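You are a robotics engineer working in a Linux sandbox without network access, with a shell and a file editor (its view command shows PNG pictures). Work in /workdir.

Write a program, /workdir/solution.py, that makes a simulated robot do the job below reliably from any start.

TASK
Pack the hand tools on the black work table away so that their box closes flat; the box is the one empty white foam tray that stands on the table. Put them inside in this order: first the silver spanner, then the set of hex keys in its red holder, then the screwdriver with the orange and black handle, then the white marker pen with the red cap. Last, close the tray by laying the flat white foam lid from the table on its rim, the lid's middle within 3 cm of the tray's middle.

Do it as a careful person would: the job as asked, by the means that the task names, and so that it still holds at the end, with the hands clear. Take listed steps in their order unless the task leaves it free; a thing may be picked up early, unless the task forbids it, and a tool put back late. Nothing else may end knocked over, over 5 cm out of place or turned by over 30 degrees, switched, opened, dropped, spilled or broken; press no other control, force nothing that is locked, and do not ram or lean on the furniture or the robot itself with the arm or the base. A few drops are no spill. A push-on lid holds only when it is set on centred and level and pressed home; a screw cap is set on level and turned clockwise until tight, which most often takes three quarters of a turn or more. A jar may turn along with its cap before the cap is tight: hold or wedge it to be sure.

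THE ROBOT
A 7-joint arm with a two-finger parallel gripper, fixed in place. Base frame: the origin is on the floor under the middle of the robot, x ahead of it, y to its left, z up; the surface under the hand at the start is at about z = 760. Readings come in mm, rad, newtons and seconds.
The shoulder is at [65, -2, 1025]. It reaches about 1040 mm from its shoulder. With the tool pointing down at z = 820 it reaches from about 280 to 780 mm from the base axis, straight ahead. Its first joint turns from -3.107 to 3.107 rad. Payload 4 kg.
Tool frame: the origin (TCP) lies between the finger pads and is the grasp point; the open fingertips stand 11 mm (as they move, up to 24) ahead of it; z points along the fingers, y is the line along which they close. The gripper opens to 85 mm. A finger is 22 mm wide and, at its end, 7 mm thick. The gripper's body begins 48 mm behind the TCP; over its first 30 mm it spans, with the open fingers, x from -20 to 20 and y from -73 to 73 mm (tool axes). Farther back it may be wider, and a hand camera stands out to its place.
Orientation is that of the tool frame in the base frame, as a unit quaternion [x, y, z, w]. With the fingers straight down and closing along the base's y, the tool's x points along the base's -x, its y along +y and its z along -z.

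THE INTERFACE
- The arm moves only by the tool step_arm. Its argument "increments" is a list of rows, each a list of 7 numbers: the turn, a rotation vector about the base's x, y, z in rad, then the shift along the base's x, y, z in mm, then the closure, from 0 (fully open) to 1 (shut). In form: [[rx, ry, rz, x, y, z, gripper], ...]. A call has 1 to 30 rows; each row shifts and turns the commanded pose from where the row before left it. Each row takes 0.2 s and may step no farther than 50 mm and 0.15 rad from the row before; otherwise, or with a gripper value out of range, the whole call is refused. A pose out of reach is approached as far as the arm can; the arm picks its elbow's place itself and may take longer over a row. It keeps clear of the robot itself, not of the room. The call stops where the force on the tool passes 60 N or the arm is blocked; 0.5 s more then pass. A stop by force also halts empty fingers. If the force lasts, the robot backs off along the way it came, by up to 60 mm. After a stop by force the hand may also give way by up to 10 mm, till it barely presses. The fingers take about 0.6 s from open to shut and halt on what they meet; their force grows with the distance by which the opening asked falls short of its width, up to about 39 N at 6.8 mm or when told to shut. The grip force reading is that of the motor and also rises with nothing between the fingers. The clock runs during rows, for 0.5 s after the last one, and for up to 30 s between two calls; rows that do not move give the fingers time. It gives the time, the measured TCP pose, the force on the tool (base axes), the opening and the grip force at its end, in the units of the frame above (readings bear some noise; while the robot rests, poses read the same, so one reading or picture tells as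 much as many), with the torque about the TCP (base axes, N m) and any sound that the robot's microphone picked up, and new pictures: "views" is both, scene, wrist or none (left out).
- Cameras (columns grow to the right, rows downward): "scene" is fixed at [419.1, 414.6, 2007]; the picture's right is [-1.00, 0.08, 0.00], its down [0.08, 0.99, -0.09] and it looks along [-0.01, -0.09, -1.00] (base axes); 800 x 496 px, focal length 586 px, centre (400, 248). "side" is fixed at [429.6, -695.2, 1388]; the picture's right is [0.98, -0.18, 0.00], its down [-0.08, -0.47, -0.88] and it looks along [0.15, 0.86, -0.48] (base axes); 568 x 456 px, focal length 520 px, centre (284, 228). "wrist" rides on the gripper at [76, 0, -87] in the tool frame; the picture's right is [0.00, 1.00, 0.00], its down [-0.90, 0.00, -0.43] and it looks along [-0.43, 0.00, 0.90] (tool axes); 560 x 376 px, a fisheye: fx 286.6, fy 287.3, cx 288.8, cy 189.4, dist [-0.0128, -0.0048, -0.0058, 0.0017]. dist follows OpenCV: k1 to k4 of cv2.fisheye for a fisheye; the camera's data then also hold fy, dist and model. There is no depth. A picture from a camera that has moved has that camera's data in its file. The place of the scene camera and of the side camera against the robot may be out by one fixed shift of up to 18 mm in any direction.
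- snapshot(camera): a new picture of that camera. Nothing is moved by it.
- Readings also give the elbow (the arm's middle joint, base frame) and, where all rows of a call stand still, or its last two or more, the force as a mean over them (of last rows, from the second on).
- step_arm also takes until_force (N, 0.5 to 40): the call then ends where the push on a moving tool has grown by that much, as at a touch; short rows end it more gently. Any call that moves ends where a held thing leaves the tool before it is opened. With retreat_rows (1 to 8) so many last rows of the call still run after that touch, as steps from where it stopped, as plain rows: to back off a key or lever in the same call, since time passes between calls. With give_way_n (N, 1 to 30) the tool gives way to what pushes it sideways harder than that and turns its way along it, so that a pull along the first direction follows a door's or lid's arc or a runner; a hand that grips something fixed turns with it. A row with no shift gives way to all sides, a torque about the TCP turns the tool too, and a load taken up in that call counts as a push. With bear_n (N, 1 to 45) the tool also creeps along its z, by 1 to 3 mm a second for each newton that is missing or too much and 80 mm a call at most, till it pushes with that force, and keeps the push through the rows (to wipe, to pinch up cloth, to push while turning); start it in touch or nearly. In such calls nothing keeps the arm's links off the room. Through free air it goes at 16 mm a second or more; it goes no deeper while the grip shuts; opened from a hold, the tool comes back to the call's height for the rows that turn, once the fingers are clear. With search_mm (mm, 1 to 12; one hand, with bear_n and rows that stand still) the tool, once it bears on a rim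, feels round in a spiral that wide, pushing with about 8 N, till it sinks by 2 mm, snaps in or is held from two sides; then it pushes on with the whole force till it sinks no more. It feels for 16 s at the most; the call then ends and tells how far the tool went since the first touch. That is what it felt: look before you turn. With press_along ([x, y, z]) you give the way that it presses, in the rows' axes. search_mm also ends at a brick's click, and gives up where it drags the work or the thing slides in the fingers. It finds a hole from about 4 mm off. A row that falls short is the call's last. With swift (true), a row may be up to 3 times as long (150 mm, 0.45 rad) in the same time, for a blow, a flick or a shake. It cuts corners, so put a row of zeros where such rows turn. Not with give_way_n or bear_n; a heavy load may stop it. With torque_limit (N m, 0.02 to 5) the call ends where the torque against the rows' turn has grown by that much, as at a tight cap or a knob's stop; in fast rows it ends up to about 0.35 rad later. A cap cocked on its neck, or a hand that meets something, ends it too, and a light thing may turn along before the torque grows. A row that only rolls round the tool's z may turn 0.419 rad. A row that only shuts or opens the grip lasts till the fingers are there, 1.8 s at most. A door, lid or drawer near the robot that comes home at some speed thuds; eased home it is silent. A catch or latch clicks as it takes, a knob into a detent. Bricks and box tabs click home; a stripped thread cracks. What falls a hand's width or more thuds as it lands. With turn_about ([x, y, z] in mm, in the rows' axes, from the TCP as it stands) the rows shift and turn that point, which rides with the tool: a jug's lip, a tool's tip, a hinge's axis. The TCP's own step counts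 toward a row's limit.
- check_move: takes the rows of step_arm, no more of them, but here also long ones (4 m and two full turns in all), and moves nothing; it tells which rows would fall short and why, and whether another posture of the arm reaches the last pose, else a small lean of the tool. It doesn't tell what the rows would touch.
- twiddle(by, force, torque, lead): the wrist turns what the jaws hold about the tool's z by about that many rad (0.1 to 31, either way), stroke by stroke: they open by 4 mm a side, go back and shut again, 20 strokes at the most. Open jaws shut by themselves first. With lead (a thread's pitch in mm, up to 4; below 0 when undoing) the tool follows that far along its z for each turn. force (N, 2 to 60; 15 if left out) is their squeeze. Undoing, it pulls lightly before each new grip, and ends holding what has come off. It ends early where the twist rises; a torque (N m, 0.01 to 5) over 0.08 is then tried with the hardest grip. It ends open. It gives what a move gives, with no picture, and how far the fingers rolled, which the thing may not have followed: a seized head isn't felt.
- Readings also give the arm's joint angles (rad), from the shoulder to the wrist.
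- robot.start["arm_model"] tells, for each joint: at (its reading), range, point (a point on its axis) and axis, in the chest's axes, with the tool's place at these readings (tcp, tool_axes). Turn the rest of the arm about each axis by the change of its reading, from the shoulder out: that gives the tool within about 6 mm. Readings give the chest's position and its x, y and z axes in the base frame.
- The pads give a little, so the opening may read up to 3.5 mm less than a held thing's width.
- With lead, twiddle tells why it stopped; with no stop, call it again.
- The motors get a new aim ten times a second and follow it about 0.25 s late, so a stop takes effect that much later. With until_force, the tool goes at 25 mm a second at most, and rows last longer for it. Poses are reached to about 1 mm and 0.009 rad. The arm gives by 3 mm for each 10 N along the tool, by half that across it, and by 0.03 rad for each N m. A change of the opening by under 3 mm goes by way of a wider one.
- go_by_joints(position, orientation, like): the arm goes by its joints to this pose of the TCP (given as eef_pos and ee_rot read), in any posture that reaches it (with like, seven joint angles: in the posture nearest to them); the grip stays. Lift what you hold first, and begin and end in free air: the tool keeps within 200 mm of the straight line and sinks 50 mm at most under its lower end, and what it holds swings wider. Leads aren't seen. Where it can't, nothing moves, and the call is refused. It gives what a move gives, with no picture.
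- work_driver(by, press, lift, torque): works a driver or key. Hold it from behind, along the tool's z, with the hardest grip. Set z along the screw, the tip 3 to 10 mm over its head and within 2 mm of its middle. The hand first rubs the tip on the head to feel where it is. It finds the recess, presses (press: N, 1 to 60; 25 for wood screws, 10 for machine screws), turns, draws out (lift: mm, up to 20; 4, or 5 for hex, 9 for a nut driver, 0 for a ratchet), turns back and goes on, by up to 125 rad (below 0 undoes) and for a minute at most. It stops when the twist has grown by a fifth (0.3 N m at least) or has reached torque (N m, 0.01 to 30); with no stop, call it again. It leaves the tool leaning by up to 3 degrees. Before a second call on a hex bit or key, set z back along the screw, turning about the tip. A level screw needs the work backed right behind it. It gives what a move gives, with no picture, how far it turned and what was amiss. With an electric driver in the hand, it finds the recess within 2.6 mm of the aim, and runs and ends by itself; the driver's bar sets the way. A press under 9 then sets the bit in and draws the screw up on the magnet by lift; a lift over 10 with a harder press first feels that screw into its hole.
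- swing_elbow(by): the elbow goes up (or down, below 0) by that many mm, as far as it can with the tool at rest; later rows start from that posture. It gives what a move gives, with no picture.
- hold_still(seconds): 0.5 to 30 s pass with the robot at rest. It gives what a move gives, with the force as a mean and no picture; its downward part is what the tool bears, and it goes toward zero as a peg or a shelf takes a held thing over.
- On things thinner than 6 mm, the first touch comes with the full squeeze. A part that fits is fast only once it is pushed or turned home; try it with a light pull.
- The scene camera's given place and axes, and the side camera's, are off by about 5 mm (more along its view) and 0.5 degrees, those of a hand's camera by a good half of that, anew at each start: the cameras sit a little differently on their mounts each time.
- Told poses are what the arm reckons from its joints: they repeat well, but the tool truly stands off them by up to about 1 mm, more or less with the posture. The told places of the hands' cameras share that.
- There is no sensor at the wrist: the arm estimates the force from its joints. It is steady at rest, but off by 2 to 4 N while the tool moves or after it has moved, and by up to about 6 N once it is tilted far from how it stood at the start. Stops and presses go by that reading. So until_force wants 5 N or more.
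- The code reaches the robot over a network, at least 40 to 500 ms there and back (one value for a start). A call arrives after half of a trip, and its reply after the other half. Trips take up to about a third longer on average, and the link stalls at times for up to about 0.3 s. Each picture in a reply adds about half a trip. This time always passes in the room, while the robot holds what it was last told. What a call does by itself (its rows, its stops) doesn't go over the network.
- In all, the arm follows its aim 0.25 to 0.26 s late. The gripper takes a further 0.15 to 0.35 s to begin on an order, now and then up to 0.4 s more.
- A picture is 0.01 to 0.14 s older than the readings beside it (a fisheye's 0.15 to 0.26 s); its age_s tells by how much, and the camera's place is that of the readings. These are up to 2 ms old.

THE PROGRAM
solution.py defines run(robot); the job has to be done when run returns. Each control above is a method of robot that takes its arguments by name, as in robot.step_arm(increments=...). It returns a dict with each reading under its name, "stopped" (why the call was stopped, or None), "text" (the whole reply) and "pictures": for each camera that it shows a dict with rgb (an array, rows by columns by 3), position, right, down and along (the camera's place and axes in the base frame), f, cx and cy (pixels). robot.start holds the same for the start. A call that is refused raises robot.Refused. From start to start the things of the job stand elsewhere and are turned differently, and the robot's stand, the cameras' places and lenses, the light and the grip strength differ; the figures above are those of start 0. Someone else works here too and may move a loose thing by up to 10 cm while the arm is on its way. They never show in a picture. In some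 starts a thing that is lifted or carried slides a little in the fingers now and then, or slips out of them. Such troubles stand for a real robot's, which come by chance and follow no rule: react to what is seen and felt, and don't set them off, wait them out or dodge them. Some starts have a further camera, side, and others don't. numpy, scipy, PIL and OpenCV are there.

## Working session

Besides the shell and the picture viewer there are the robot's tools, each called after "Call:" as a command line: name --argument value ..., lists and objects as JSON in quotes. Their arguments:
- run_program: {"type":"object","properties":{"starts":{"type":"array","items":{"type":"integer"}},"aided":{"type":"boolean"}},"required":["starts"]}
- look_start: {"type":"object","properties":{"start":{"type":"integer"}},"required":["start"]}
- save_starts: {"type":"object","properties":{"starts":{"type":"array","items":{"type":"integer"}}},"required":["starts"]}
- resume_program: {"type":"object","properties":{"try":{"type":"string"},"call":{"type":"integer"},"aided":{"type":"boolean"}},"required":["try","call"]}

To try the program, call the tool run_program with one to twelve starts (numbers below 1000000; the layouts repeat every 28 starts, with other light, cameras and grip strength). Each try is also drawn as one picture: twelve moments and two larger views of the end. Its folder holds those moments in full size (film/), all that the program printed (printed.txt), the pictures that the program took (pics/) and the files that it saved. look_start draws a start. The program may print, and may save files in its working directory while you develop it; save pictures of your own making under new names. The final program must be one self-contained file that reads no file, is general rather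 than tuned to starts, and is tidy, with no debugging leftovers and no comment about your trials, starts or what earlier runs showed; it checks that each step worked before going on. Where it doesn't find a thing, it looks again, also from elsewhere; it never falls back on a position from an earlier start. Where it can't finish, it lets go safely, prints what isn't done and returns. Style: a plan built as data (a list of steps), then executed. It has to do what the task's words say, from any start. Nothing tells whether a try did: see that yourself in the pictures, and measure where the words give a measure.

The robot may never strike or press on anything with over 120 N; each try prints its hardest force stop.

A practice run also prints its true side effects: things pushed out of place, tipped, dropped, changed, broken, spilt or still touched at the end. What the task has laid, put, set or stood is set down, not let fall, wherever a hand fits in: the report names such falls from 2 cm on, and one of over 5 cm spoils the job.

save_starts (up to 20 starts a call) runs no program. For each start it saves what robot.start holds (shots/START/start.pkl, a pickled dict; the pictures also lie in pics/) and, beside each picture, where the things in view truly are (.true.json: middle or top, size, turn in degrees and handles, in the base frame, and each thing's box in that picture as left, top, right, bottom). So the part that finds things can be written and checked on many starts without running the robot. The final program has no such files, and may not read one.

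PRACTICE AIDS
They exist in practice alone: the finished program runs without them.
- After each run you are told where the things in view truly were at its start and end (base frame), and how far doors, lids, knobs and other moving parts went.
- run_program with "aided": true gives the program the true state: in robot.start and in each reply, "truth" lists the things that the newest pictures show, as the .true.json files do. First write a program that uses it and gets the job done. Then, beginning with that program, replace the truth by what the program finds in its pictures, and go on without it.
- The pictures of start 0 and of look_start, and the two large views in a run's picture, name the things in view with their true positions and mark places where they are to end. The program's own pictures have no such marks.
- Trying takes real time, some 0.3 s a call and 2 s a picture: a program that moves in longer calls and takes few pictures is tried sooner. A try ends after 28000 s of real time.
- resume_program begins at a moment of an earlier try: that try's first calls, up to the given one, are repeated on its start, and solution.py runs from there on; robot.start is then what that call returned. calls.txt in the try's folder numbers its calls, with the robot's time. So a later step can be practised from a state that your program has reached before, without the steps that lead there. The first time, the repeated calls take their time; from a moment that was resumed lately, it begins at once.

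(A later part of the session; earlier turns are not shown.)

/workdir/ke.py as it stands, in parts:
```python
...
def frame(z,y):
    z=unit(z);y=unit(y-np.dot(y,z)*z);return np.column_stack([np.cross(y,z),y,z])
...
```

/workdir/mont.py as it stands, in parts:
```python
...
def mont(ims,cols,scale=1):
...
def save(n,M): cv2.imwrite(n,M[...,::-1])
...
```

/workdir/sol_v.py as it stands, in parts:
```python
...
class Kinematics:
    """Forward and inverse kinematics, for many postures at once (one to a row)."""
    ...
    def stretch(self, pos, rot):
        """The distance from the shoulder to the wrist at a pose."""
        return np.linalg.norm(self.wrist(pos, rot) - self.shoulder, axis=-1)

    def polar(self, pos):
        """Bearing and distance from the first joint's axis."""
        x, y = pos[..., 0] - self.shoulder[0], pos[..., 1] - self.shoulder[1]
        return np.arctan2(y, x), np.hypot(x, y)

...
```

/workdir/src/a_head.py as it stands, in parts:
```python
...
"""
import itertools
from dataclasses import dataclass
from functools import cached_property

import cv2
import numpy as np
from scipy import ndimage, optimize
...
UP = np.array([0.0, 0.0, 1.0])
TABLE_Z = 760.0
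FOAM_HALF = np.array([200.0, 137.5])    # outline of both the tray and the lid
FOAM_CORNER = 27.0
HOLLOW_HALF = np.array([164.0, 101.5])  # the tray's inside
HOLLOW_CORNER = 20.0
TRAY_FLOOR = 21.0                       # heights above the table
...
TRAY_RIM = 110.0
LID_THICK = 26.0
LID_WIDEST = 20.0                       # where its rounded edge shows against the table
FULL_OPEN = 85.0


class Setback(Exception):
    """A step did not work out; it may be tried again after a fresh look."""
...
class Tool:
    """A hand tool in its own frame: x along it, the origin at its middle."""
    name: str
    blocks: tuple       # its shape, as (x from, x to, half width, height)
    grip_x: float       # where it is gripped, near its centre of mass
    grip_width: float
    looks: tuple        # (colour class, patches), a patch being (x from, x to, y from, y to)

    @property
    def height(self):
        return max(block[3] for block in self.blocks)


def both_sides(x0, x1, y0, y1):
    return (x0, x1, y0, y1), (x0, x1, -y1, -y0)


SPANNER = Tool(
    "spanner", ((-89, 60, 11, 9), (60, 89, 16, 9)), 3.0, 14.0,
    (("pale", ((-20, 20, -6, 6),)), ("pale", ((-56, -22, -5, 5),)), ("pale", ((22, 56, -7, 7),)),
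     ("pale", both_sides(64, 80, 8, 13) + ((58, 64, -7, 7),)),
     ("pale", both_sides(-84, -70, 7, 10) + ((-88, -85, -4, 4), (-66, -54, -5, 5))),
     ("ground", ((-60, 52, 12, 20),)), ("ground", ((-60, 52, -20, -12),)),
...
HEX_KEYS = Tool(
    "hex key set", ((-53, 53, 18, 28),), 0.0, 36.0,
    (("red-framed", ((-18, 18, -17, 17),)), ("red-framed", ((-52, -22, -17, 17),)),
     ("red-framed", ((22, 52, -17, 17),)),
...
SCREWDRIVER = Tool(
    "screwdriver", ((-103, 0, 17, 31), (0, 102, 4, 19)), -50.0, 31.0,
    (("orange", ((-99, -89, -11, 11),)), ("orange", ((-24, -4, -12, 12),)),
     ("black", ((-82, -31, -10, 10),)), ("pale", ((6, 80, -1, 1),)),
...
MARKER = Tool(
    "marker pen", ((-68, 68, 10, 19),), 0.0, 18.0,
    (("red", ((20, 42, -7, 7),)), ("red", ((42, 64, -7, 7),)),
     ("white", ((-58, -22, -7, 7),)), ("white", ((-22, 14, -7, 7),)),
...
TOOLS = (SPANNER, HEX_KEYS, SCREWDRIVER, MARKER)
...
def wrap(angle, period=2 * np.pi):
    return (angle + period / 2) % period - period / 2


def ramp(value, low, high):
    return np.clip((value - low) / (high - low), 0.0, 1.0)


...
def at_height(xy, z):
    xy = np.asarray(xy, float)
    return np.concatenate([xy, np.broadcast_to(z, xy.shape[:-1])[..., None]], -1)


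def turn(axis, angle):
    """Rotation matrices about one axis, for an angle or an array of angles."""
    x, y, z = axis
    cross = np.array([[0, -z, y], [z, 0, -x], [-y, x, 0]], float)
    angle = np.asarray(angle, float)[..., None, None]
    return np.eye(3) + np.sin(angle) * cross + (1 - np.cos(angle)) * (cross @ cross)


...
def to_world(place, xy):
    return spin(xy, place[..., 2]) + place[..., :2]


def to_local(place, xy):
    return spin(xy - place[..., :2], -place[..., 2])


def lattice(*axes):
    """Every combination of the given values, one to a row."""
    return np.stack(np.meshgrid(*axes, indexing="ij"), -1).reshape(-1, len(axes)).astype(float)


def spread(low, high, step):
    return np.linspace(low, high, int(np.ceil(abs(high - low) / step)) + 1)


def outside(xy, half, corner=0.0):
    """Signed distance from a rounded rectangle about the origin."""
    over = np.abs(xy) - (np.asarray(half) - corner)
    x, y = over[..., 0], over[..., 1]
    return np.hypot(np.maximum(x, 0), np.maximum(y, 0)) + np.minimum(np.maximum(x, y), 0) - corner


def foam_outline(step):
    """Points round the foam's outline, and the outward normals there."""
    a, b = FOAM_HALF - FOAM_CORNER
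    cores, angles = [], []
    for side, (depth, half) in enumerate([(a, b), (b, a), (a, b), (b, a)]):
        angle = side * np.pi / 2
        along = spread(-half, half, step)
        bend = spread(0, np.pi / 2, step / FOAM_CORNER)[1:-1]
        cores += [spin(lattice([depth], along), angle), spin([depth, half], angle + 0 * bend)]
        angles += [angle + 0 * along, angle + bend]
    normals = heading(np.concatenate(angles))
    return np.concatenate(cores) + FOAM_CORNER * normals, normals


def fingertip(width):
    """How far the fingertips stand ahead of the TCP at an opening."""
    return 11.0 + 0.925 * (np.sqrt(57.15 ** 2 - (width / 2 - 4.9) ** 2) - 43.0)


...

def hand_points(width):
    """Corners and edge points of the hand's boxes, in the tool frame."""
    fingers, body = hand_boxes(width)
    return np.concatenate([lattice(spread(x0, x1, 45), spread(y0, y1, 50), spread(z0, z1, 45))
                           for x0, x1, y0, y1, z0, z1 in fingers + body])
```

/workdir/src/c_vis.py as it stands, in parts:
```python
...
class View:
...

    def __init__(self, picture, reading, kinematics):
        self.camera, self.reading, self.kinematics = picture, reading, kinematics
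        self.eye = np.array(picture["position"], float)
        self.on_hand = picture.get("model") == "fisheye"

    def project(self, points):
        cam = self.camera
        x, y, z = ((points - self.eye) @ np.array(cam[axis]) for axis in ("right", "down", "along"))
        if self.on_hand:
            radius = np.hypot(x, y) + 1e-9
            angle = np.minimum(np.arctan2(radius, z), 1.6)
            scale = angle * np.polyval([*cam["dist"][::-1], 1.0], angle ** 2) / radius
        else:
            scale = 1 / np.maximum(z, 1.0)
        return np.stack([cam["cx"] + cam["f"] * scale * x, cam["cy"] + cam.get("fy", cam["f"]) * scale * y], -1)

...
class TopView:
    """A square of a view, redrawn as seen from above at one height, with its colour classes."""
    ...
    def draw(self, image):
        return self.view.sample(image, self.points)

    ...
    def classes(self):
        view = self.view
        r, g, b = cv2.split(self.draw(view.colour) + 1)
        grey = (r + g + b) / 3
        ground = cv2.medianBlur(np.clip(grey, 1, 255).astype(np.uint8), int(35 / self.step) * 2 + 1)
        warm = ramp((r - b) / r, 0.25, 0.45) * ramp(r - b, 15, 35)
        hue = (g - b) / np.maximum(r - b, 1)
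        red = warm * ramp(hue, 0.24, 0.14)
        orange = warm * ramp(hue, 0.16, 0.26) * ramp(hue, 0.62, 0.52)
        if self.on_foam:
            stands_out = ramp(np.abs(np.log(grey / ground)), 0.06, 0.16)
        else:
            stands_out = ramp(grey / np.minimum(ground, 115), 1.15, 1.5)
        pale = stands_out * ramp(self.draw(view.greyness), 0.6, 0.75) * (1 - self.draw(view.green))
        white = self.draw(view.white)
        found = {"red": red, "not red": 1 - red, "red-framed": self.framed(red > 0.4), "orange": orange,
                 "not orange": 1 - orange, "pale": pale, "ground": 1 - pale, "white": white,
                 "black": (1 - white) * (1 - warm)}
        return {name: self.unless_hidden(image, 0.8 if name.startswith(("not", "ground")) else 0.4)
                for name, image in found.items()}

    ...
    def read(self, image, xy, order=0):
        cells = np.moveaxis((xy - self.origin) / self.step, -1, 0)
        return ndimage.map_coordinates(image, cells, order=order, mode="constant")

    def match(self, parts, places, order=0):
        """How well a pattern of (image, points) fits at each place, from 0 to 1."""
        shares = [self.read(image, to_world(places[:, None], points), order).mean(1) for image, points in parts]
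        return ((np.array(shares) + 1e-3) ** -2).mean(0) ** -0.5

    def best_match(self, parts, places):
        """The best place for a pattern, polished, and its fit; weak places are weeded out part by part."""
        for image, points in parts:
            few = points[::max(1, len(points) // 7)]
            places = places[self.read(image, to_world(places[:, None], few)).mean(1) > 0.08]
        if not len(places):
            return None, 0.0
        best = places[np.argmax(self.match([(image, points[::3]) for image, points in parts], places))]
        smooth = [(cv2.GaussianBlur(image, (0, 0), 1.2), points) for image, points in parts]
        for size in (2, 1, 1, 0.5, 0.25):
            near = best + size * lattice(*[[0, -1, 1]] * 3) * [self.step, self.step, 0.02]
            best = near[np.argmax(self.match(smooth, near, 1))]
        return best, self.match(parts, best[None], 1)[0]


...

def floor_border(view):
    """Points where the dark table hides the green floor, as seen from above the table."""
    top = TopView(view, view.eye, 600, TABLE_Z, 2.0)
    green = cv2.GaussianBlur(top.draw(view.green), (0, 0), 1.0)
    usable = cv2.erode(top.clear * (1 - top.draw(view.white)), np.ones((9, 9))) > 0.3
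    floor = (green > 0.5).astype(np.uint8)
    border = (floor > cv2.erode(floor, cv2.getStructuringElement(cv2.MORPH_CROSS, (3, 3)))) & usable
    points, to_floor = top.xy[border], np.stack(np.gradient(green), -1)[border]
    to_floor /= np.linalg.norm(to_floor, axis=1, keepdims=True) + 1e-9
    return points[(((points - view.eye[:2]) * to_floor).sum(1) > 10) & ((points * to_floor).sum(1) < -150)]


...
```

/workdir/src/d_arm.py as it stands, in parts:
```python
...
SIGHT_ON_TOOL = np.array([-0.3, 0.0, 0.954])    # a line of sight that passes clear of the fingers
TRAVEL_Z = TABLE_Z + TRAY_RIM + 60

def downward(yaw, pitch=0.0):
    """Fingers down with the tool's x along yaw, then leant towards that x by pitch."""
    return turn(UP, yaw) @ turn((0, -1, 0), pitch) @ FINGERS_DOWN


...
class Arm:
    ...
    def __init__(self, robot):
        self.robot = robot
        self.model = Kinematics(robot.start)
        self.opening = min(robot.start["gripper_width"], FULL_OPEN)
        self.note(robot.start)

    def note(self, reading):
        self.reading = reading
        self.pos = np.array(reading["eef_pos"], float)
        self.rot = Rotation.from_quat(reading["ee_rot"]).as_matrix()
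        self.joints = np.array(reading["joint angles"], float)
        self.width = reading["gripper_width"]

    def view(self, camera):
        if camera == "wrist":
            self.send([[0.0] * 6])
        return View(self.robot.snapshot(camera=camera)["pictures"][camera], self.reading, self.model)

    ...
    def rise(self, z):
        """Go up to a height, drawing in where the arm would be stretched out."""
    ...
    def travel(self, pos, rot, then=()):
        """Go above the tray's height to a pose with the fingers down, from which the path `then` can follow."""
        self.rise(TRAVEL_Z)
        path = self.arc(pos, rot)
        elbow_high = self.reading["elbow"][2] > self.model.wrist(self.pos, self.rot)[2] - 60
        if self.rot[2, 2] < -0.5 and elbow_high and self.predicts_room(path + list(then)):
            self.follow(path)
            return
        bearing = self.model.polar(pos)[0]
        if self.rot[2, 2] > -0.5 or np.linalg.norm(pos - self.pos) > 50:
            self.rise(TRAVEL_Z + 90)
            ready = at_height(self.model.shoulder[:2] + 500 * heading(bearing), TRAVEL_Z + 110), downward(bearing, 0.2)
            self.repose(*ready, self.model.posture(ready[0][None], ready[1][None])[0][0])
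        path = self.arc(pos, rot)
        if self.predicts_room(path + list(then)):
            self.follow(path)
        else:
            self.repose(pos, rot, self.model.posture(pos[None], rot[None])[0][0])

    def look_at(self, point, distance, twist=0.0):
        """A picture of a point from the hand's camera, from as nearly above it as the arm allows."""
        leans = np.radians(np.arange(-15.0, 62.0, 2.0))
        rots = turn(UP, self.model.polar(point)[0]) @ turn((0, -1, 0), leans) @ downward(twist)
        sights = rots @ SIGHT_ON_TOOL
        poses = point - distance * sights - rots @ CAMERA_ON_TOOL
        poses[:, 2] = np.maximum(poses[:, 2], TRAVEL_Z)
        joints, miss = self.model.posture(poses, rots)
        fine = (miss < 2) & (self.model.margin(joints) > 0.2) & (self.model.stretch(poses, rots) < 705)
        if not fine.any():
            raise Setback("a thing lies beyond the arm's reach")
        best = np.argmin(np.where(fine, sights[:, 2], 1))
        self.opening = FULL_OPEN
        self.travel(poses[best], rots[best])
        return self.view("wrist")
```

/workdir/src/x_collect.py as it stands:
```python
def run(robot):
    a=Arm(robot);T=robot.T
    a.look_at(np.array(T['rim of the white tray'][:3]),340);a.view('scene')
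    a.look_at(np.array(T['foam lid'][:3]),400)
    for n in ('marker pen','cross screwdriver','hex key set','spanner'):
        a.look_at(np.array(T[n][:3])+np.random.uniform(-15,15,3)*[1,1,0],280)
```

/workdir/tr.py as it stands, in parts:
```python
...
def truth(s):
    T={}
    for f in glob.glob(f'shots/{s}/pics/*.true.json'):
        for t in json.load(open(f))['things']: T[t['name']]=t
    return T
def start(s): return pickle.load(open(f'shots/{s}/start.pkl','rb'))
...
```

View /workdir/v/a.png

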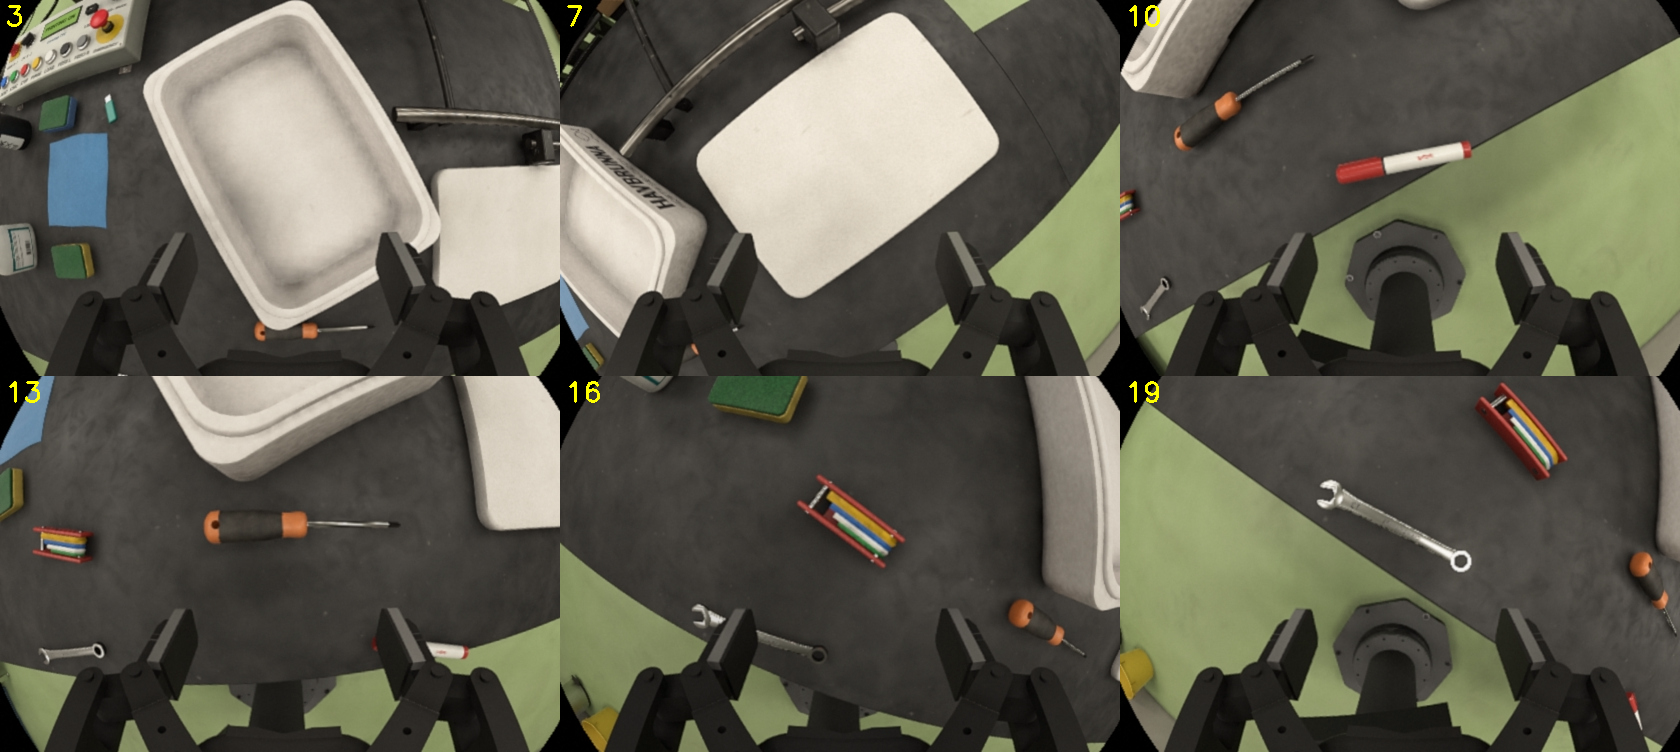

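```bash
cd /workdir && mv src/x_collect.py x_collect.py && python3 - <<'E'
import re
p='src/a_head.py';s=open(p).read()
s=s.replace("import itertools\nfrom dataclasses import dataclass\nfrom functools import cached_property\n","from dataclasses import dataclass\nfrom functools import cached_property, partial\nfrom itertools import product\nfrom typing import Callable\n")
s=s.replace("""    grip_width: float
    looks""","""    grip_width: float
    most_roll: float    # how far the hand may lean to the side as it grips, in degrees
    looks""")
s=s.replace("3.0, 14.0,\n","3.0, 14.0, 0,\n").replace("0.0, 36.0,\n","0.0, 36.0, 20,\n").replace("-50.0, 31.0,\n","-50.0, 31.0, 30,\n").replace("0.0, 18.0,\n","0.0, 18.0, 20,\n")
s=s.replace("""        return max(block[3] for block in self.blocks)
""","""        return max(block[3] for block in self.blocks)

    @property
    def discs(self):
        \"\"\"Its footprint as a row of (x, y, radius).\"\"\"
        return np.concatenate([lattice(spread(x0 + half / 2, x1 - half / 2, 18), [0], [half])
                               for x0, x1, half, _ in self.blocks])

    @property
    def corners(self):
        return np.concatenate([lattice([x0, x1], [-half, half], [0, top]) for x0, x1, half, top in self.blocks])
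""")
s=s.replace('''def hand_points(width):
    """Corners and edge points of the hand's boxes, in the tool frame."""''','''def hand_points(width, step):
    """Points that fill the hand's boxes, in the tool frame."""''')
s=s.replace("spread(x0, x1, 45), spread(y0, y1, 50), spread(z0, z1, 45)","spread(x0, x1, step), spread(y0, y1, step), spread(z0, z1, step)")
s=s.replace("FULL_OPEN = 85.0\n","WORK_DEPTH = 440.0                      # fixtures stand on the table beyond this, from its near edge\nFULL_OPEN = 85.0\n")
open(p,'w').write(s)

p='src/c_vis.py';s=open(p).read()
s=s.replace('''    def __init__(self, picture, reading, kinematics):
        self.camera, self.reading, self.kinematics = picture, reading, kinematics''','''    def __init__(self, picture, reading, kinematics, load=None):
        self.camera, self.reading, self.kinematics, self.load = picture, reading, kinematics, load''')
s=s.replace('''        if self.on_hand:
            rows, columns''','''        if self.load is not None:
            shapes.append((self.load[:, None] + lattice(pad, pad, pad)).reshape(-1, 3) @ rot.T + pos)
        if self.on_hand:
            rows, columns''')
s=s.replace('''        white = self.draw(view.white)
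        found =''','''        white = self.draw(view.white)
        bare = 1 - pale if self.on_foam else (1 - pale) * (1 - white)
        found =''').replace('"ground": 1 - pale','"ground": bare')
s=s.replace('''        best = places[np.argmax(self.match([(image, points[::3]) for image, points in parts], places))]
        smooth = [(cv2.GaussianBlur(image, (0, 0), 1.2), points) for image, points in parts]
        for size in (2, 1, 1, 0.5, 0.25):
            near = best + size * lattice(*[[0, -1, 1]] * 3) * [self.step, self.step, 0.02]
            best = near[np.argmax(self.match(smooth, near, 1))]
        return best, self.match(parts, best[None], 1)[0]
''','''        rough = self.match([(image, points[::3]) for image, points in parts], places)
        reverse = np.abs(wrap(places[:, 2] - places[rough.argmax(), 2])) > np.pi / 2
        leaders = places[[rough.argmax(), (rough * reverse).argmax()]]
        smooth = [(cv2.GaussianBlur(image, (0, 0), 1.2), points) for image, points in parts]
        for leader, size in product(leaders, (2, 2, 1, 1, 1, 0.5, 0.5, 0.25)):
            near = leader + size * lattice(*[[0, -1, 1]] * 3) * [self.step, self.step, 0.02]
            leader[:] = near[np.argmax(self.match(smooth, near, 1))]
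        fits = self.match(parts, leaders, 1)
        return leaders[fits.argmax()], fits.max()
''')
s=s.replace('''def floor_border(view):''','''def has_moved(before, after, place, z):
    """Whether a foam outline looks different in two pictures of a fixed camera."""
    first, second = (TopView(view, place, 320, z, 4.0) for view in (before, after))
    band = np.abs(outside(to_local(place, first.xy), FOAM_HALF, FOAM_CORNER) - 20) < 60
    change = np.abs(first.draw(before.white) - second.draw(after.white)) * first.clear * second.clear * band
    return ndimage.binary_opening(change > 0.75, np.ones((2, 2))).sum() * first.step ** 2 > 1200


def floor_border(view):''')
open(p,'w').write(s)

p='src/d_arm.py';s=open(p).read()
s=s.replace('''        self.note(robot.start)
''','''        self.load = None    # corners of what the hand holds, in the tool frame
        self.note(robot.start)
''',1)
s=s.replace('self.reading, self.model)','self.reading, self.model, self.load)')
s=s.replace('''        self.opening = FULL_OPEN
        self.travel(poses[best], rots[best])''','''        self.rise(TRAVEL_Z)
        if self.load is None:
            self.opening = FULL_OPEN
        self.travel(poses[best], rots[best])''')
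s=s.replace("TRAVEL_Z = TABLE_Z + TRAY_RIM + 60","TRAVEL_Z = TABLE_Z + TRAY_RIM + 65")
open(p,'w').write(s)
E
cat > src/e_plan.py <<'E'
# ---------------------------------------------------------------- planning for the tools

TIP_GAP = 2.0       # between the fingertips and the surface
RELEASE_PLAY = 16.0


def shortfall(value, wanted, least):
    """A cost that is zero at the value wanted, rises to one at the least allowed and forbids less."""
    return np.where(value < least, np.inf, ramp(value, wanted, least) ** 2)


@dataclass(frozen=True)
class Grasp:
    """How the hand takes a tool: where along it, which way round, how it leans and how wide it opens."""
    tool: Tool
    x: float
    flip: float
    pitch: float
    roll: float
    opening: float
    cost: float = 0.0

    def pose(self, place, floor):
        """The hand's pose with the tool at a place, the fingertips just off the surface."""
        lean = turn((1, 0, 0), self.roll) @ downward(self.flip, self.pitch)
        tips = np.concatenate([lattice([-11, 11], [-width / 2 - 7, width / 2 + 7], [fingertip(width)])
                               for width in (self.opening, self.tool.grip_width)])
        middle = self.tool.height / 2
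        along = (TIP_GAP - (tips @ lean[2]).min() - middle) / lean[2, 2]
        rot = turn(UP, place[..., 2]) @ lean
        return at_height(to_world(place, [self.x, 0]), floor + middle) + along * rot[..., 2], rot

    def release(self, roll):
        return replace(self, roll=roll, opening=self.tool.grip_width + RELEASE_PLAY)


class Bench:
    """Where things were last seen, and how far points stay from them."""

    def __init__(self):
        self.tray = self.lid = self.edge = None
        self.tools = {}

    def in_hollow(self, xy):
        """How far points lie inside the tray's walls."""
        return -outside(to_local(self.tray, xy), HOLLOW_HALF, HOLLOW_CORNER)

    def depth(self, xy):
        """How far points lie inside the table's near edge."""
        return to_local(self.edge, xy)[..., 1]

    def floor(self, place):
        if self.in_hollow(place[:2]) > 0:
            return TABLE_Z + TRAY_FLOOR
        return TABLE_Z + (LID_THICK if off_foam(self.lid, place[:2]) < 0 else 0.0)

    def gap_to_tray(self, points):
        xy = points[..., :2]
        return np.max([off_foam(self.tray, xy), self.in_hollow(xy), points[..., 2] - TABLE_Z - TRAY_RIM], 0)

    def gap_to_all(self, points, but):
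        xy, z = points[..., :2], points[..., 2]
        gaps = [self.gap_to_tray(points), np.maximum(off_foam(self.lid, xy), z - TABLE_Z - LID_THICK)]
        for tool, place in self.tools.items():
            if tool is not but:
                gaps.append(np.maximum(off_tool(tool, place, xy), z - self.floor(place) - tool.height))
        return np.min(gaps, 0)


def plan_grasps(model, bench, tool):
    """The best grasp of a tool for each way round and each pitch that leaves the hand room."""
    place = bench.tools[tool]
    floor, bearing = bench.floor(place), model.polar(place)[0]
    hands = {play: hand_points(tool.grip_width + play, 20) for play in (32, 22, 14)}
    rolls = np.radians(spread(-tool.most_roll, tool.most_roll, 10))
    grasps = []
    for flip, pitch in product((0.0, np.pi), np.radians([-10, 0, 10, 20, 30])):
        choices = []
        for shift, roll, play in product((0, -10, 10, -20, 20), rolls, hands):
            grasp = Grasp(tool, tool.grip_x + shift, flip, pitch, roll, tool.grip_width + play)
            cost = (shift / 18) ** 2 + (roll / 0.4) ** 2 + ((32 - play) / 22) ** 2 + pitch ** 2 * 40 / tool.height
            cost += 2 * shortfall(np.pi - abs(wrap(place[2] + flip - bearing)), 2.0, 0.4)
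            if choices and cost > choices[-1].cost:
                continue
            pos, rot = grasp.pose(place, floor)
            way_in = pos - np.outer([0, 35, 70], rot[:, 2])
            cost += 4 * shortfall(bench.gap_to_all(way_in[:, None] + hands[play] @ rot.T, tool).min(), 14, -3)
            cost += shortfall(FULL_STRETCH - model.stretch(at_height(way_in[-1, :2], TRAVEL_Z), rot), 25, 0)
            if np.isfinite(cost) and (not choices or cost < choices[-1].cost):
                choices.append(replace(grasp, cost=float(cost)))
        grasps += choices[-1:]
    return grasps


class Berths:
    """The places in the tray where the hand can set a tool down, each with its best grasp and roll."""

    def __init__(self, model, bench, grasps):
        self.tool = tool = grasps[0].tool
        grid = lattice(spread(-140, 140, 14), spread(-78, 78, 13), np.radians(np.arange(0, 360, 10)))
        places = at_height(to_world(bench.tray, grid[:, :2]), grid[:, 2] + bench.tray[2])
        to_wall = bench.in_hollow(to_world(places[:, None], tool.corners[::2, :2])).min(1)
        places, to_wall = places[to_wall > 8], to_wall[to_wall > 8]
        self.ways = list(product(grasps, np.radians([0, -10, 10, -20, 20])))
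        hand = hand_points(tool.grip_width + RELEASE_PLAY, 200)
        costs = np.full((len(self.ways), len(places)), np.inf)
        for cost, (grasp, roll) in zip(costs, self.ways):
            pos, rot = grasp.release(roll).pose(places, TABLE_Z + TRAY_FLOOR)
            spare = FULL_STRETCH - model.stretch(at_height(pos[:, :2], TRAVEL_Z), rot)
            fine = (spare > 0) & (np.abs(wrap(places[:, 2] + grasp.flip - model.polar(pos)[0])) < 2.0)
            gap = bench.gap_to_tray(pos[fine, None] + hand @ rot[fine].swapaxes(1, 2)).min(1)
            cost[fine] = grasp.cost + (roll / 0.45) ** 2 + shortfall(spare[fine], 20, 0) + 2 * shortfall(gap, 20, 5)
        best = costs.min(0) + 2 * shortfall(to_wall, 26, 8)
        usable = np.isfinite(best)
        self.places, self.costs, self.choices = places[usable], best[usable], costs.argmin(0)[usable]
        fingers = lattice([tool.grip_x], np.array([-1, 1]) * ((tool.grip_width + RELEASE_PLAY) / 2 + 3), [13])
        self.discs = np.concatenate([tool.discs, fingers])
        self.centres = to_world(self.places[:, None], self.discs[:, :2])

    def crowding(self, tool, place):
        """What each berth costs more with another tool lying at a place."""
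        gap = (off_tool(tool, place, self.centres) - self.discs[:, 2]).min(1)
        return 2 * (np.maximum(16 - gap, 0) / 14) ** 2


def plan_berth(model, bench, grasps, later):
    """The grasp, roll and place for a tool that also leave good berths for the grasps of later tools."""
    queue = [Berths(model, bench, options) for options in [grasps, *later] if options]
    if not grasps or not len(queue[0].places):
        raise Setback("the hand has no room to take it or to set it down")
    first, *rest = queue = [berths for berths in queue if len(berths.places)]
    for berths, (tool, place) in product(queue, bench.tools.items()):
        if tool is not first.tool and bench.in_hollow(place[:2]) > 0:
            berths.costs += berths.crowding(tool, place)

    def outcome(index):
        total, laid = 1.2 * first.costs[index], [(first.tool, first.places[index])]
        for berths in rest:
            costs = berths.costs + sum(berths.crowding(*entry) for entry in laid)
            total += costs.min()
            laid.append((berths.tool, berths.places[costs.argmin()]))
        return total

    order = np.argsort(first.costs)
    _, unlike = np.unique(np.round(first.places[order] / [35, 35, 0.5]), axis=0, return_index=True)
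    best = min(order[np.sort(unlike)[:50]], key=outcome)
    return (*first.ways[first.choices[best]], first.places[best])


E
python3 - <<'E'
p='/workdir/src/a_head.py';s=open(p).read()
s=s.replace("import dataclass\n","import dataclass, replace\n")
s=s.replace('''def foam_outline(step):''','''def off_foam(place, xy):
    """How far points lie outside the outline of the tray or the lid at a place."""
    return outside(to_local(place, xy), FOAM_HALF, FOAM_CORNER)


def off_tool(tool, place, xy):
    local = to_local(place, xy)
    return np.min([outside(local - [(x0 + x1) / 2, 0], [(x1 - x0) / 2, half]) for x0, x1, half, _ in tool.blocks], 0)


def foam_outline(step):''')
open(p,'w').write(s)
p='/workdir/src/d_arm.py';s=open(p).read()
s=s.replace("TRAVEL_Z = TABLE","FULL_STRETCH = 724.0                            # from the shoulder to the wrist\nTRAVEL_Z = TABLE").replace("> 722:","> FULL_STRETCH:")
open(p,'w').write(s)
E
cat src/[a-e]*.py > sol_v.py; cat > t4.py <<'E'
from sol_v import *;from tr import *;import time;from mont import *
N={'spanner':'spanner','hex key set':'hex key set','screwdriver':'cross screwdriver','marker pen':'marker pen'}
def pl(t): return np.array([*t.get('centre',t.get('top'))[:2],np.radians(t['yaw'])])
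def bench(s):
    T=truth(s);b=Bench();b.tray=pl(T['tray near']);b.lid=pl(T['foam lid']);b.tools={t:pl(T[N[t.name]]) for t in TOOLS};return b
if __name__=='__main__':
  ims=[]
  for s in range(28):
    b=bench(s);k=Kinematics(start(s));t0=time.time();o=f'{s}'
    im=np.full((240,360,3),255,np.uint8);cv2.rectangle(im,(16,19),(344,221),(0,0,0))
    P=lambda xy:(to_local(b.tray,xy)*[1,-1]+[180,120]).astype(np.int32)
    cv2.line(im,(180,120),tuple(map(int,P(np.zeros(2)))),(200,200,200))
    for i,t in enumerate(TOOLS):
        try:g,r,p=plan_berth(k,b,plan_grasps(k,b,t),[plan_grasps(k,b,x) for x in TOOLS[i+1:]])
        except Setback: o+=' | FAIL';continue
        o+=f' | x{g.x-t.grip_x:.0f} p{np.degrees(g.pitch):.0f} r{np.degrees(g.roll):.0f} o{g.opening-t.grip_width:.0f} c{g.cost:.1f} R{np.degrees(r):.0f}'
        b.tools[t]=p
        for x0,x1,h,_ in t.blocks: cv2.fillConvexPoly(im,P(to_world(p,np.array([[x0,-h],[x0,h],[x1,h],[x1,-h]]))),[(128,128,128),(200,0,0),(255,128,0),(0,0,255)][i])
        for y in(-1,1):cv2.circle(im,tuple(map(int,P(to_world(p,np.array([g.x,y*(t.grip_width/2+11)]))))),11,(0,0,0))
    print(o,round(time.time()-t0,1));ims.append(lab(im,s))
  save('v/a.png',mont(ims,6,.7))
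E
python3 t4.py
```

```text
0 | x0 p0 r0 o32 c0.0 R20 | x0 p20 r0 o32 c0.2 R0 | x0 p20 r0 o32 c0.2 R0 | x0 p10 r0 o32 c0.1 R20 4.7
1 | x0 p20 r0 o32 c0.5 R10 | x0 p20 r0 o32 c0.2 R-20 | x0 p20 r0 o32 c0.2 R-20 | x0 p20 r0 o32 c0.3 R10 3.0
2 | x0 p20 r0 o32 c0.6 R10 | x0 p30 r0 o32 c0.4 R0 | x0 p10 r0 o32 c0.0 R-20 | x0 p20 r0 o32 c0.3 R-20 2.8
3 | x0 p10 r0 o32 c0.1 R20 | x0 p10 r0 o32 c0.0 R-20 | x0 p30 r0 o32 c0.4 R-20 | x0 p30 r0 o32 c0.6 R20 3.5
4 | x0 p-10 r0 o32 c0.1 R10 | x0 p20 r0 o32 c0.2 R-20 | x0 p20 r-10 o32 c1.0 R-20 | x-10 p10 r-10 o32 c0.7 R10 5.3
5 | x0 p10 r0 o32 c0.1 R20 | x0 p10 r0 o32 c0.1 R-20 | x0 p30 r0 o32 c0.4 R-20 | x0 p30 r0 o32 c0.6 R-20 3.4
6 | x0 p10 r0 o32 c0.1 R10 | x0 p20 r0 o32 c0.3 R0 | x0 p10 r0 o32 c0.3 R-20 | x0 p10 r0 o32 c0.1 R-20 4.1
7 | x0 p10 r0 o32 c0.1 R-10 | x0 p10 r0 o32 c0.0 R20 | x0 p30 r0 o32 c0.4 R-20 | x0 p30 r0 o32 c0.6 R-20 2.4
8 | x0 p10 r0 o14 c1.6 R-10 | x0 p20 r0 o32 c0.2 R0 | x0 p10 r0 o32 c0.0 R-20 | x0 p20 r0 o32 c0.3 R20 3.9
9 | x0 p0 r0 o32 c0.0 R20 | x0 p20 r0 o32 c0.2 R0 | x0 p0 r0 o32 c0.0 R-10 | x0 p10 r10 o22 c0.6 R-20 4.7
10 | x0 p10 r0 o32 c0.1 R-10 | x0 p30 r10 o32 c0.7 R20 | x0 p30 r-10 o22 c0.8 R-20 | x0 p20 r0 o32 c0.3 R20 3.9
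11 | x0 p-10 r0 o32 c0.2 R0 | x0 p0 r0 o32 c0.0 R20 | x0 p10 r0 o32 c0.0 R-20 | x0 p0 r0 o32 c0.0 R10 5.5
12 | x0 p0 r0 o32 c0.1 R20 | x0 p20 r0 o32 c0.2 R0 | x0 p0 r0 o32 c0.0 R-10 | x0 p10 r0 o32 c0.1 R-20 3.6
13 | x0 p0 r0 o32 c0.0 R20 | x0 p20 r0 o32 c0.2 R0 | x0 p20 r0 o32 c0.2 R0 | x0 p10 r0 o32 c0.1 R-20 5.1
14 | x0 p10 r0 o32 c0.1 R0 | x0 p30 r0 o32 c0.4 R20 | x0 p20 r0 o32 c0.2 R-20 | x0 p10 r0 o32 c0.1 R20 3.5
15 | x-10 p30 r0 o32 c1.5 R0 | x0 p30 r0 o32 c0.5 R-10 | x-10 p30 r0 o32 c0.7 R-20 | x0 p30 r0 o32 c0.6 R-20 3.1
16 | x0 p10 r0 o32 c0.1 R0 | x0 p20 r0 o32 c0.2 R-10 | x0 p0 r0 o32 c0.0 R20 | x0 p0 r0 o32 c0.0 R10 4.2
17 | x0 p0 r0 o32 c0.0 R0 | x0 p0 r0 o32 c0.0 R0 | x0 p-10 r-10 o32 c0.2 R-20 | x0 p10 r0 o32 c0.1 R-20 6.3
18 | x0 p10 r0 o32 c0.1 R10 | x0 p20 r0 o32 c0.2 R-10 | x0 p10 r0 o32 c0.0 R-20 | x0 p10 r0 o32 c0.1 R0 3.8
19 | x0 p20 r0 o32 c0.9 R-10 | x0 p30 r0 o32 c0.4 R-20 | x0 p20 r0 o32 c0.2 R20 | x0 p30 r0 o32 c0.6 R-20 2.1
20 | x0 p20 r0 o32 c0.5 R-20 | x0 p20 r0 o32 c0.2 R10 | x0 p10 r0 o32 c0.0 R20 | x0 p20 r0 o32 c0.3 R10 3.7
21 | x0 p10 r0 o32 c0.1 R20 | x0 p20 r0 o32 c0.2 R0 | x0 p10 r0 o32 c1.5 R10 | x0 p10 r0 o32 c0.1 R-20 3.4
22 | x0 p0 r0 o32 c0.2 R-10 | x0 p30 r0 o32 c0.4 R-10 | x0 p10 r0 o32 c0.1 R-20 | x0 p20 r0 o32 c0.3 R-20 3.5
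23 | x0 p0 r0 o32 c0.0 R20 | x0 p20 r0 o32 c0.2 R0 | x0 p0 r0 o32 c0.0 R-10 | x0 p10 r-10 o32 c0.3 R-20 3.4
24 | x0 p20 r0 o32 c0.5 R10 | x0 p10 r0 o32 c0.0 R-20 | x0 p30 r20 o32 c1.5 R20 | x0 p30 r0 o32 c0.6 R-20 2.9
25 | x0 p20 r0 o32 c0.5 R0 | x0 p30 r0 o32 c0.5 R0 | x0 p20 r0 o32 c0.2 R-20 | x0 p10 r0 o32 c0.1 R-20 3.6
26 | x0 p10 r0 o32 c0.1 R-20 | x0 p20 r0 o32 c0.2 R-10 | x0 p-10 r0 o32 c0.0 R20 | x0 p10 r-10 o32 c0.3 R-20 3.6
27 | x0 p-10 r0 o32 c0.1 R0 | x0 p10 r0 o32 c0.1 R-20 | x0 p0 r0 o32 c0.0 R-20 | x0 p-10 r0 o32 c0.1 R10 6.0
```

View /workdir/v/a.png

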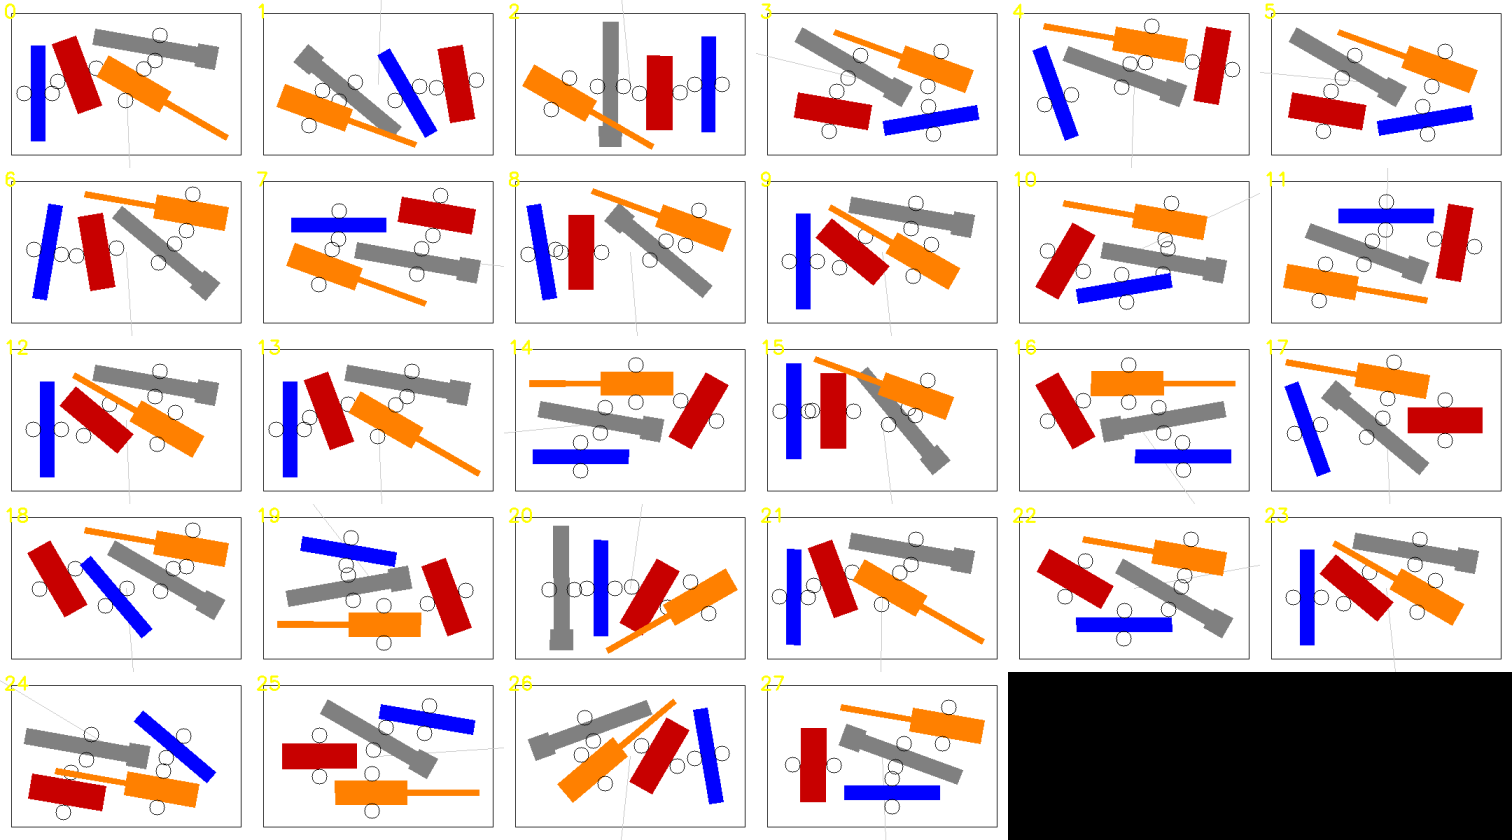

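```bash
cd /workdir && python3 - <<'E'
p='src/e_plan.py';s=open(p).read()
s=s[:s.index("class Berths:")]+'''class Berths:
    """Varied places in the tray where the hand can set a tool down, each with its best grasp and roll."""

    def __init__(self, model, bench, grasps):
        self.tool = tool = grasps[0].tool
        grid = lattice(spread(-140, 140, 14), spread(-78, 78, 13), np.radians(np.arange(0, 360, 10)))
        places = at_height(to_world(bench.tray, grid[:, :2]), grid[:, 2] + bench.tray[2])
        to_wall = bench.in_hollow(to_world(places[:, None], tool.corners[::2, :2])).min(1)
        self.places, to_wall = places[to_wall > 10], to_wall[to_wall > 10]
        most_roll = max(tool.most_roll, 20)
        self.ways = list(product(grasps, np.radians(spread(-most_roll, most_roll, 10))))
        way_costs = np.array([self.effort(model, bench, grasp.release(roll)) for grasp, roll in self.ways])
        costs = way_costs.min(0) + 2 * shortfall(to_wall, 26, 10)
        for other, place in bench.tools.items():
            if other is not tool and bench.in_hollow(place[:2]) > 0:
                costs += self.crowding(other, place)
        order = np.argsort(costs)[:np.isfinite(costs).sum()]
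        _, unlike = np.unique(np.round(self.places[order] / [22, 22, 0.3]), axis=0, return_index=True)
        kept = order[np.sort(unlike)[:600]]
        self.places, self.costs, self.choices = self.places[kept], costs[kept], way_costs.argmin(0)[kept]

    def effort(self, model, bench, grasp):
        """What it costs to reach each place in one way."""
        pos, rot = grasp.pose(self.places, TABLE_Z + TRAY_FLOOR)
        spare = FULL_STRETCH - model.stretch(at_height(pos[:, :2], TRAVEL_Z), rot)
        fine = (spare > 0) & (np.abs(wrap(self.places[:, 2] + grasp.flip - model.polar(pos)[0])) < 2.0)
        gap = np.zeros(len(pos))
        gap[fine] = bench.gap_to_tray(pos[fine, None] + hand_points(grasp.opening, 200) @ rot[fine].swapaxes(1, 2)).min(1)
        return grasp.cost + (grasp.roll / 0.45) ** 2 + shortfall(spare, 20, 0) + 2 * shortfall(gap, 20, 6)

    def crowding(self, other, place):
        """What each berth costs more with another tool lying at a place."""
        sides = np.array([-1, 1]) * ((self.tool.grip_width + RELEASE_PLAY) / 2 + 2)
        discs = np.concatenate([self.tool.discs, lattice([self.tool.grip_x], sides, [11])])
        gap = (off_tool(other, place, to_world(self.places[:, None], discs[:, :2])) - discs[:, 2]).min(1)
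        return (np.maximum(18 - gap, 0) / 8) ** 2


def plan_berth(model, bench, grasps, later):
    """The grasp, roll and place for a tool that also leave good berths for the grasps of later tools."""
    queue = [Berths(model, bench, options) for options in [grasps, *later] if options]
    if not grasps or not len(queue[0].places):
        raise Setback("the hand has no room to take it or to set it down")
    queue = [berths for berths in queue if len(berths.places)]
    clashes = {(i, j): np.array([queue[j].crowding(queue[i].tool, place) for place in queue[i].places])
               for j in range(len(queue)) for i in range(j)}
    clashes.update({(j, i): table.T for (i, j), table in clashes.items()})

    # Many random layouts are improved side by side, one tool at a time.
    chance = np.random.default_rng(0)
    picks = [chance.integers(len(berths.places), size=3000) for berths in queue]
    for _, (j, berths) in product(range(3), enumerate(queue)):
        costs = berths.costs + sum(clashes[i, j][picks[i]] for i in range(len(queue)) if i != j)
        picks[j][:] = costs.argmin(-1)
    totals = (sum(berths.costs[pick] for berths, pick in zip(queue, picks))
              + sum(table[picks[i], picks[j]] for (i, j), table in clashes.items()) / 2)
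    first, best = queue[0], picks[0][totals.argmin()]
    return (*first.ways[first.choices[best]], first.places[best])


'''
s=s.replace("np.radians([-10, 0, 10, 20, 30])","np.radians([-10, 0, 10, 20, 30, 40])").replace("pitch ** 2 * 40 / tool.height","pitch ** 2 * (1 + (28 / tool.height) ** 2)")
open(p,'w').write(s)
E
cat src/[a-e]*.py > sol_v.py; python3 t4.py
```

```text
0 | x0 p0 r0 o32 c0.0 R20 | x0 p-10 r0 o32 c0.1 R20 | x0 p20 r0 o32 c0.2 R0 | x0 p10 r0 o32 c0.1 R20 7.0
1 | x0 p20 r0 o32 c1.3 R-20 | x0 p20 r0 o32 c0.2 R10 | x0 p0 r0 o32 c0.0 R-30 | x0 p20 r0 o32 c0.4 R10 4.8
2 | x0 p20 r0 o32 c1.3 R-20 | x0 p20 r0 o32 c0.2 R20 | x0 p10 r0 o32 c0.1 R-30 | x0 p30 r0 o32 c0.9 R0 4.3
3 | x0 p10 r0 o32 c0.3 R-20 | x0 p40 r0 o32 c1.0 R20 | x0 p30 r0 o32 c0.5 R-30 | x0 p10 r0 o32 c0.1 R0 5.7
4 | x0 p10 r0 o32 c0.3 R20 | x0 p10 r10 o32 c0.3 R-10 | x0 p10 r-10 o32 c0.9 R-30 | x0 p20 r-10 o32 c0.6 R0 7.1
5 | x0 p10 r0 o32 c0.3 R-20 | x0 p40 r0 o32 c1.0 R0 | x0 p20 r0 o32 c0.2 R-20 | x0 p10 r0 o32 c0.1 R0 5.2
6 | x0 p10 r0 o32 c0.3 R20 | x0 p20 r0 o32 c0.4 R0 | x0 p0 r10 o22 c0.4 R30 | x0 p10 r0 o32 c0.1 R-10 5.3
7 | x0 p10 r0 o32 c0.3 R-20 | x0 p40 r0 o32 c1.0 R-10 | x0 p20 r0 o32 c0.3 R20 | x0 p10 r0 o32 c0.1 R0 4.2
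8 | x0 p20 r0 o14 c2.8 R20 | x0 p20 r0 o32 c0.2 R-20 | x0 p10 r0 o32 c0.1 R30 | x0 p10 r0 o32 c0.1 R10 5.4
9 | x0 p10 r0 o32 c0.3 R-10 | x0 p10 r0 o32 c0.1 R-20 | x0 p0 r0 o32 c0.0 R-20 | x0 p10 r10 o22 c0.6 R0 6.3
10 | x0 p10 r0 o32 c0.3 R0 | x0 p40 r10 o32 c1.3 R0 | x0 p30 r-10 o22 c0.9 R-30 | x0 p10 r0 o32 c0.1 R20 5.5
11 | x0 p0 r0 o32 c0.1 R20 | x0 p0 r0 o32 c0.0 R0 | x0 p10 r0 o32 c0.1 R0 | x0 p10 r0 o32 c0.1 R20 7.3
12 | x0 p10 r0 o32 c0.5 R-20 | x0 p10 r0 o32 c0.1 R20 | x0 p0 r0 o32 c0.0 R20 | x0 p0 r0 o32 c0.0 R-10 5.0
13 | x0 p0 r0 o32 c0.0 R-20 | x0 p0 r0 o32 c0.0 R10 | x0 p20 r0 o32 c0.2 R0 | x0 p10 r0 o32 c0.1 R-20 6.4
14 | x0 p10 r0 o32 c0.3 R-20 | x0 p0 r0 o32 c0.0 R-10 | x0 p30 r0 o32 c0.5 R10 | x0 p20 r0 o32 c0.4 R-20 5.2
15 | x-10 p30 r0 o32 c3.2 R0 | x0 p30 r0 o32 c0.7 R20 | x-10 p20 r0 o32 c0.5 R-30 | x0 p30 r0 o32 c0.9 R-20 4.0
16 | x0 p0 r0 o32 c0.0 R-20 | x0 p0 r0 o32 c0.0 R-10 | x0 p10 r0 o32 c0.1 R0 | x0 p10 r0 o32 c0.1 R20 5.7
17 | x0 p0 r0 o32 c0.0 R-10 | x0 p10 r0 o32 c0.1 R0 | x0 p0 r-10 o32 c0.2 R-20 | x0 p10 r0 o32 c0.1 R20 7.4
18 | x0 p0 r0 o32 c0.0 R20 | x0 p10 r0 o32 c0.1 R20 | x0 p0 r0 o32 c0.0 R-10 | x0 p10 r0 o32 c0.1 R20 4.9
19 | x0 p30 r0 o32 c3.0 R-20 | x0 p30 r0 o32 c0.5 R-20 | x0 p30 r0 o32 c0.5 R0 | x0 p10 r0 o32 c0.1 R20 3.8
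20 | x0 p20 r0 o32 c1.3 R20 | x0 p20 r0 o32 c0.2 R-20 | x0 p-10 r0 o32 c0.1 R20 | x0 p20 r0 o32 c0.4 R0 4.7
21 | x0 p10 r0 o32 c0.3 R20 | x0 p20 r0 o32 c0.2 R-10 | x0 p20 r0 o32 c1.7 R10 | x0 p20 r0 o32 c0.4 R-10 4.4
22 | x0 p0 r0 o32 c0.2 R-10 | x0 p30 r0 o32 c0.5 R20 | x0 p10 r0 o32 c0.1 R-20 | x0 p10 r0 o32 c0.1 R-20 5.1
23 | x0 p10 r0 o32 c0.3 R-10 | x0 p10 r0 o32 c0.1 R-20 | x0 p0 r0 o32 c0.0 R-20 | x0 p10 r-10 o32 c0.3 R0 4.5
24 | x0 p20 r0 o32 c1.3 R0 | x0 p40 r0 o32 c1.0 R20 | x0 p30 r20 o32 c1.6 R-30 | x0 p10 r0 o32 c0.1 R20 5.0
25 | x0 p10 r0 o32 c0.3 R10 | x0 p0 r0 o32 c0.1 R20 | x0 p30 r0 o32 c0.5 R10 | x0 p20 r0 o32 c0.4 R20 5.5
26 | x0 p10 r0 o32 c0.3 R-20 | x0 p10 r0 o32 c0.1 R-10 | x0 p0 r0 o32 c0.0 R-30 | x0 p10 r-10 o32 c0.3 R-10 5.3
27 | x0 p0 r0 o32 c0.0 R20 | x0 p10 r0 o32 c0.1 R-20 | x0 p10 r0 o32 c0.1 R20 | x0 p0 r0 o32 c0.0 R0 8.0
```

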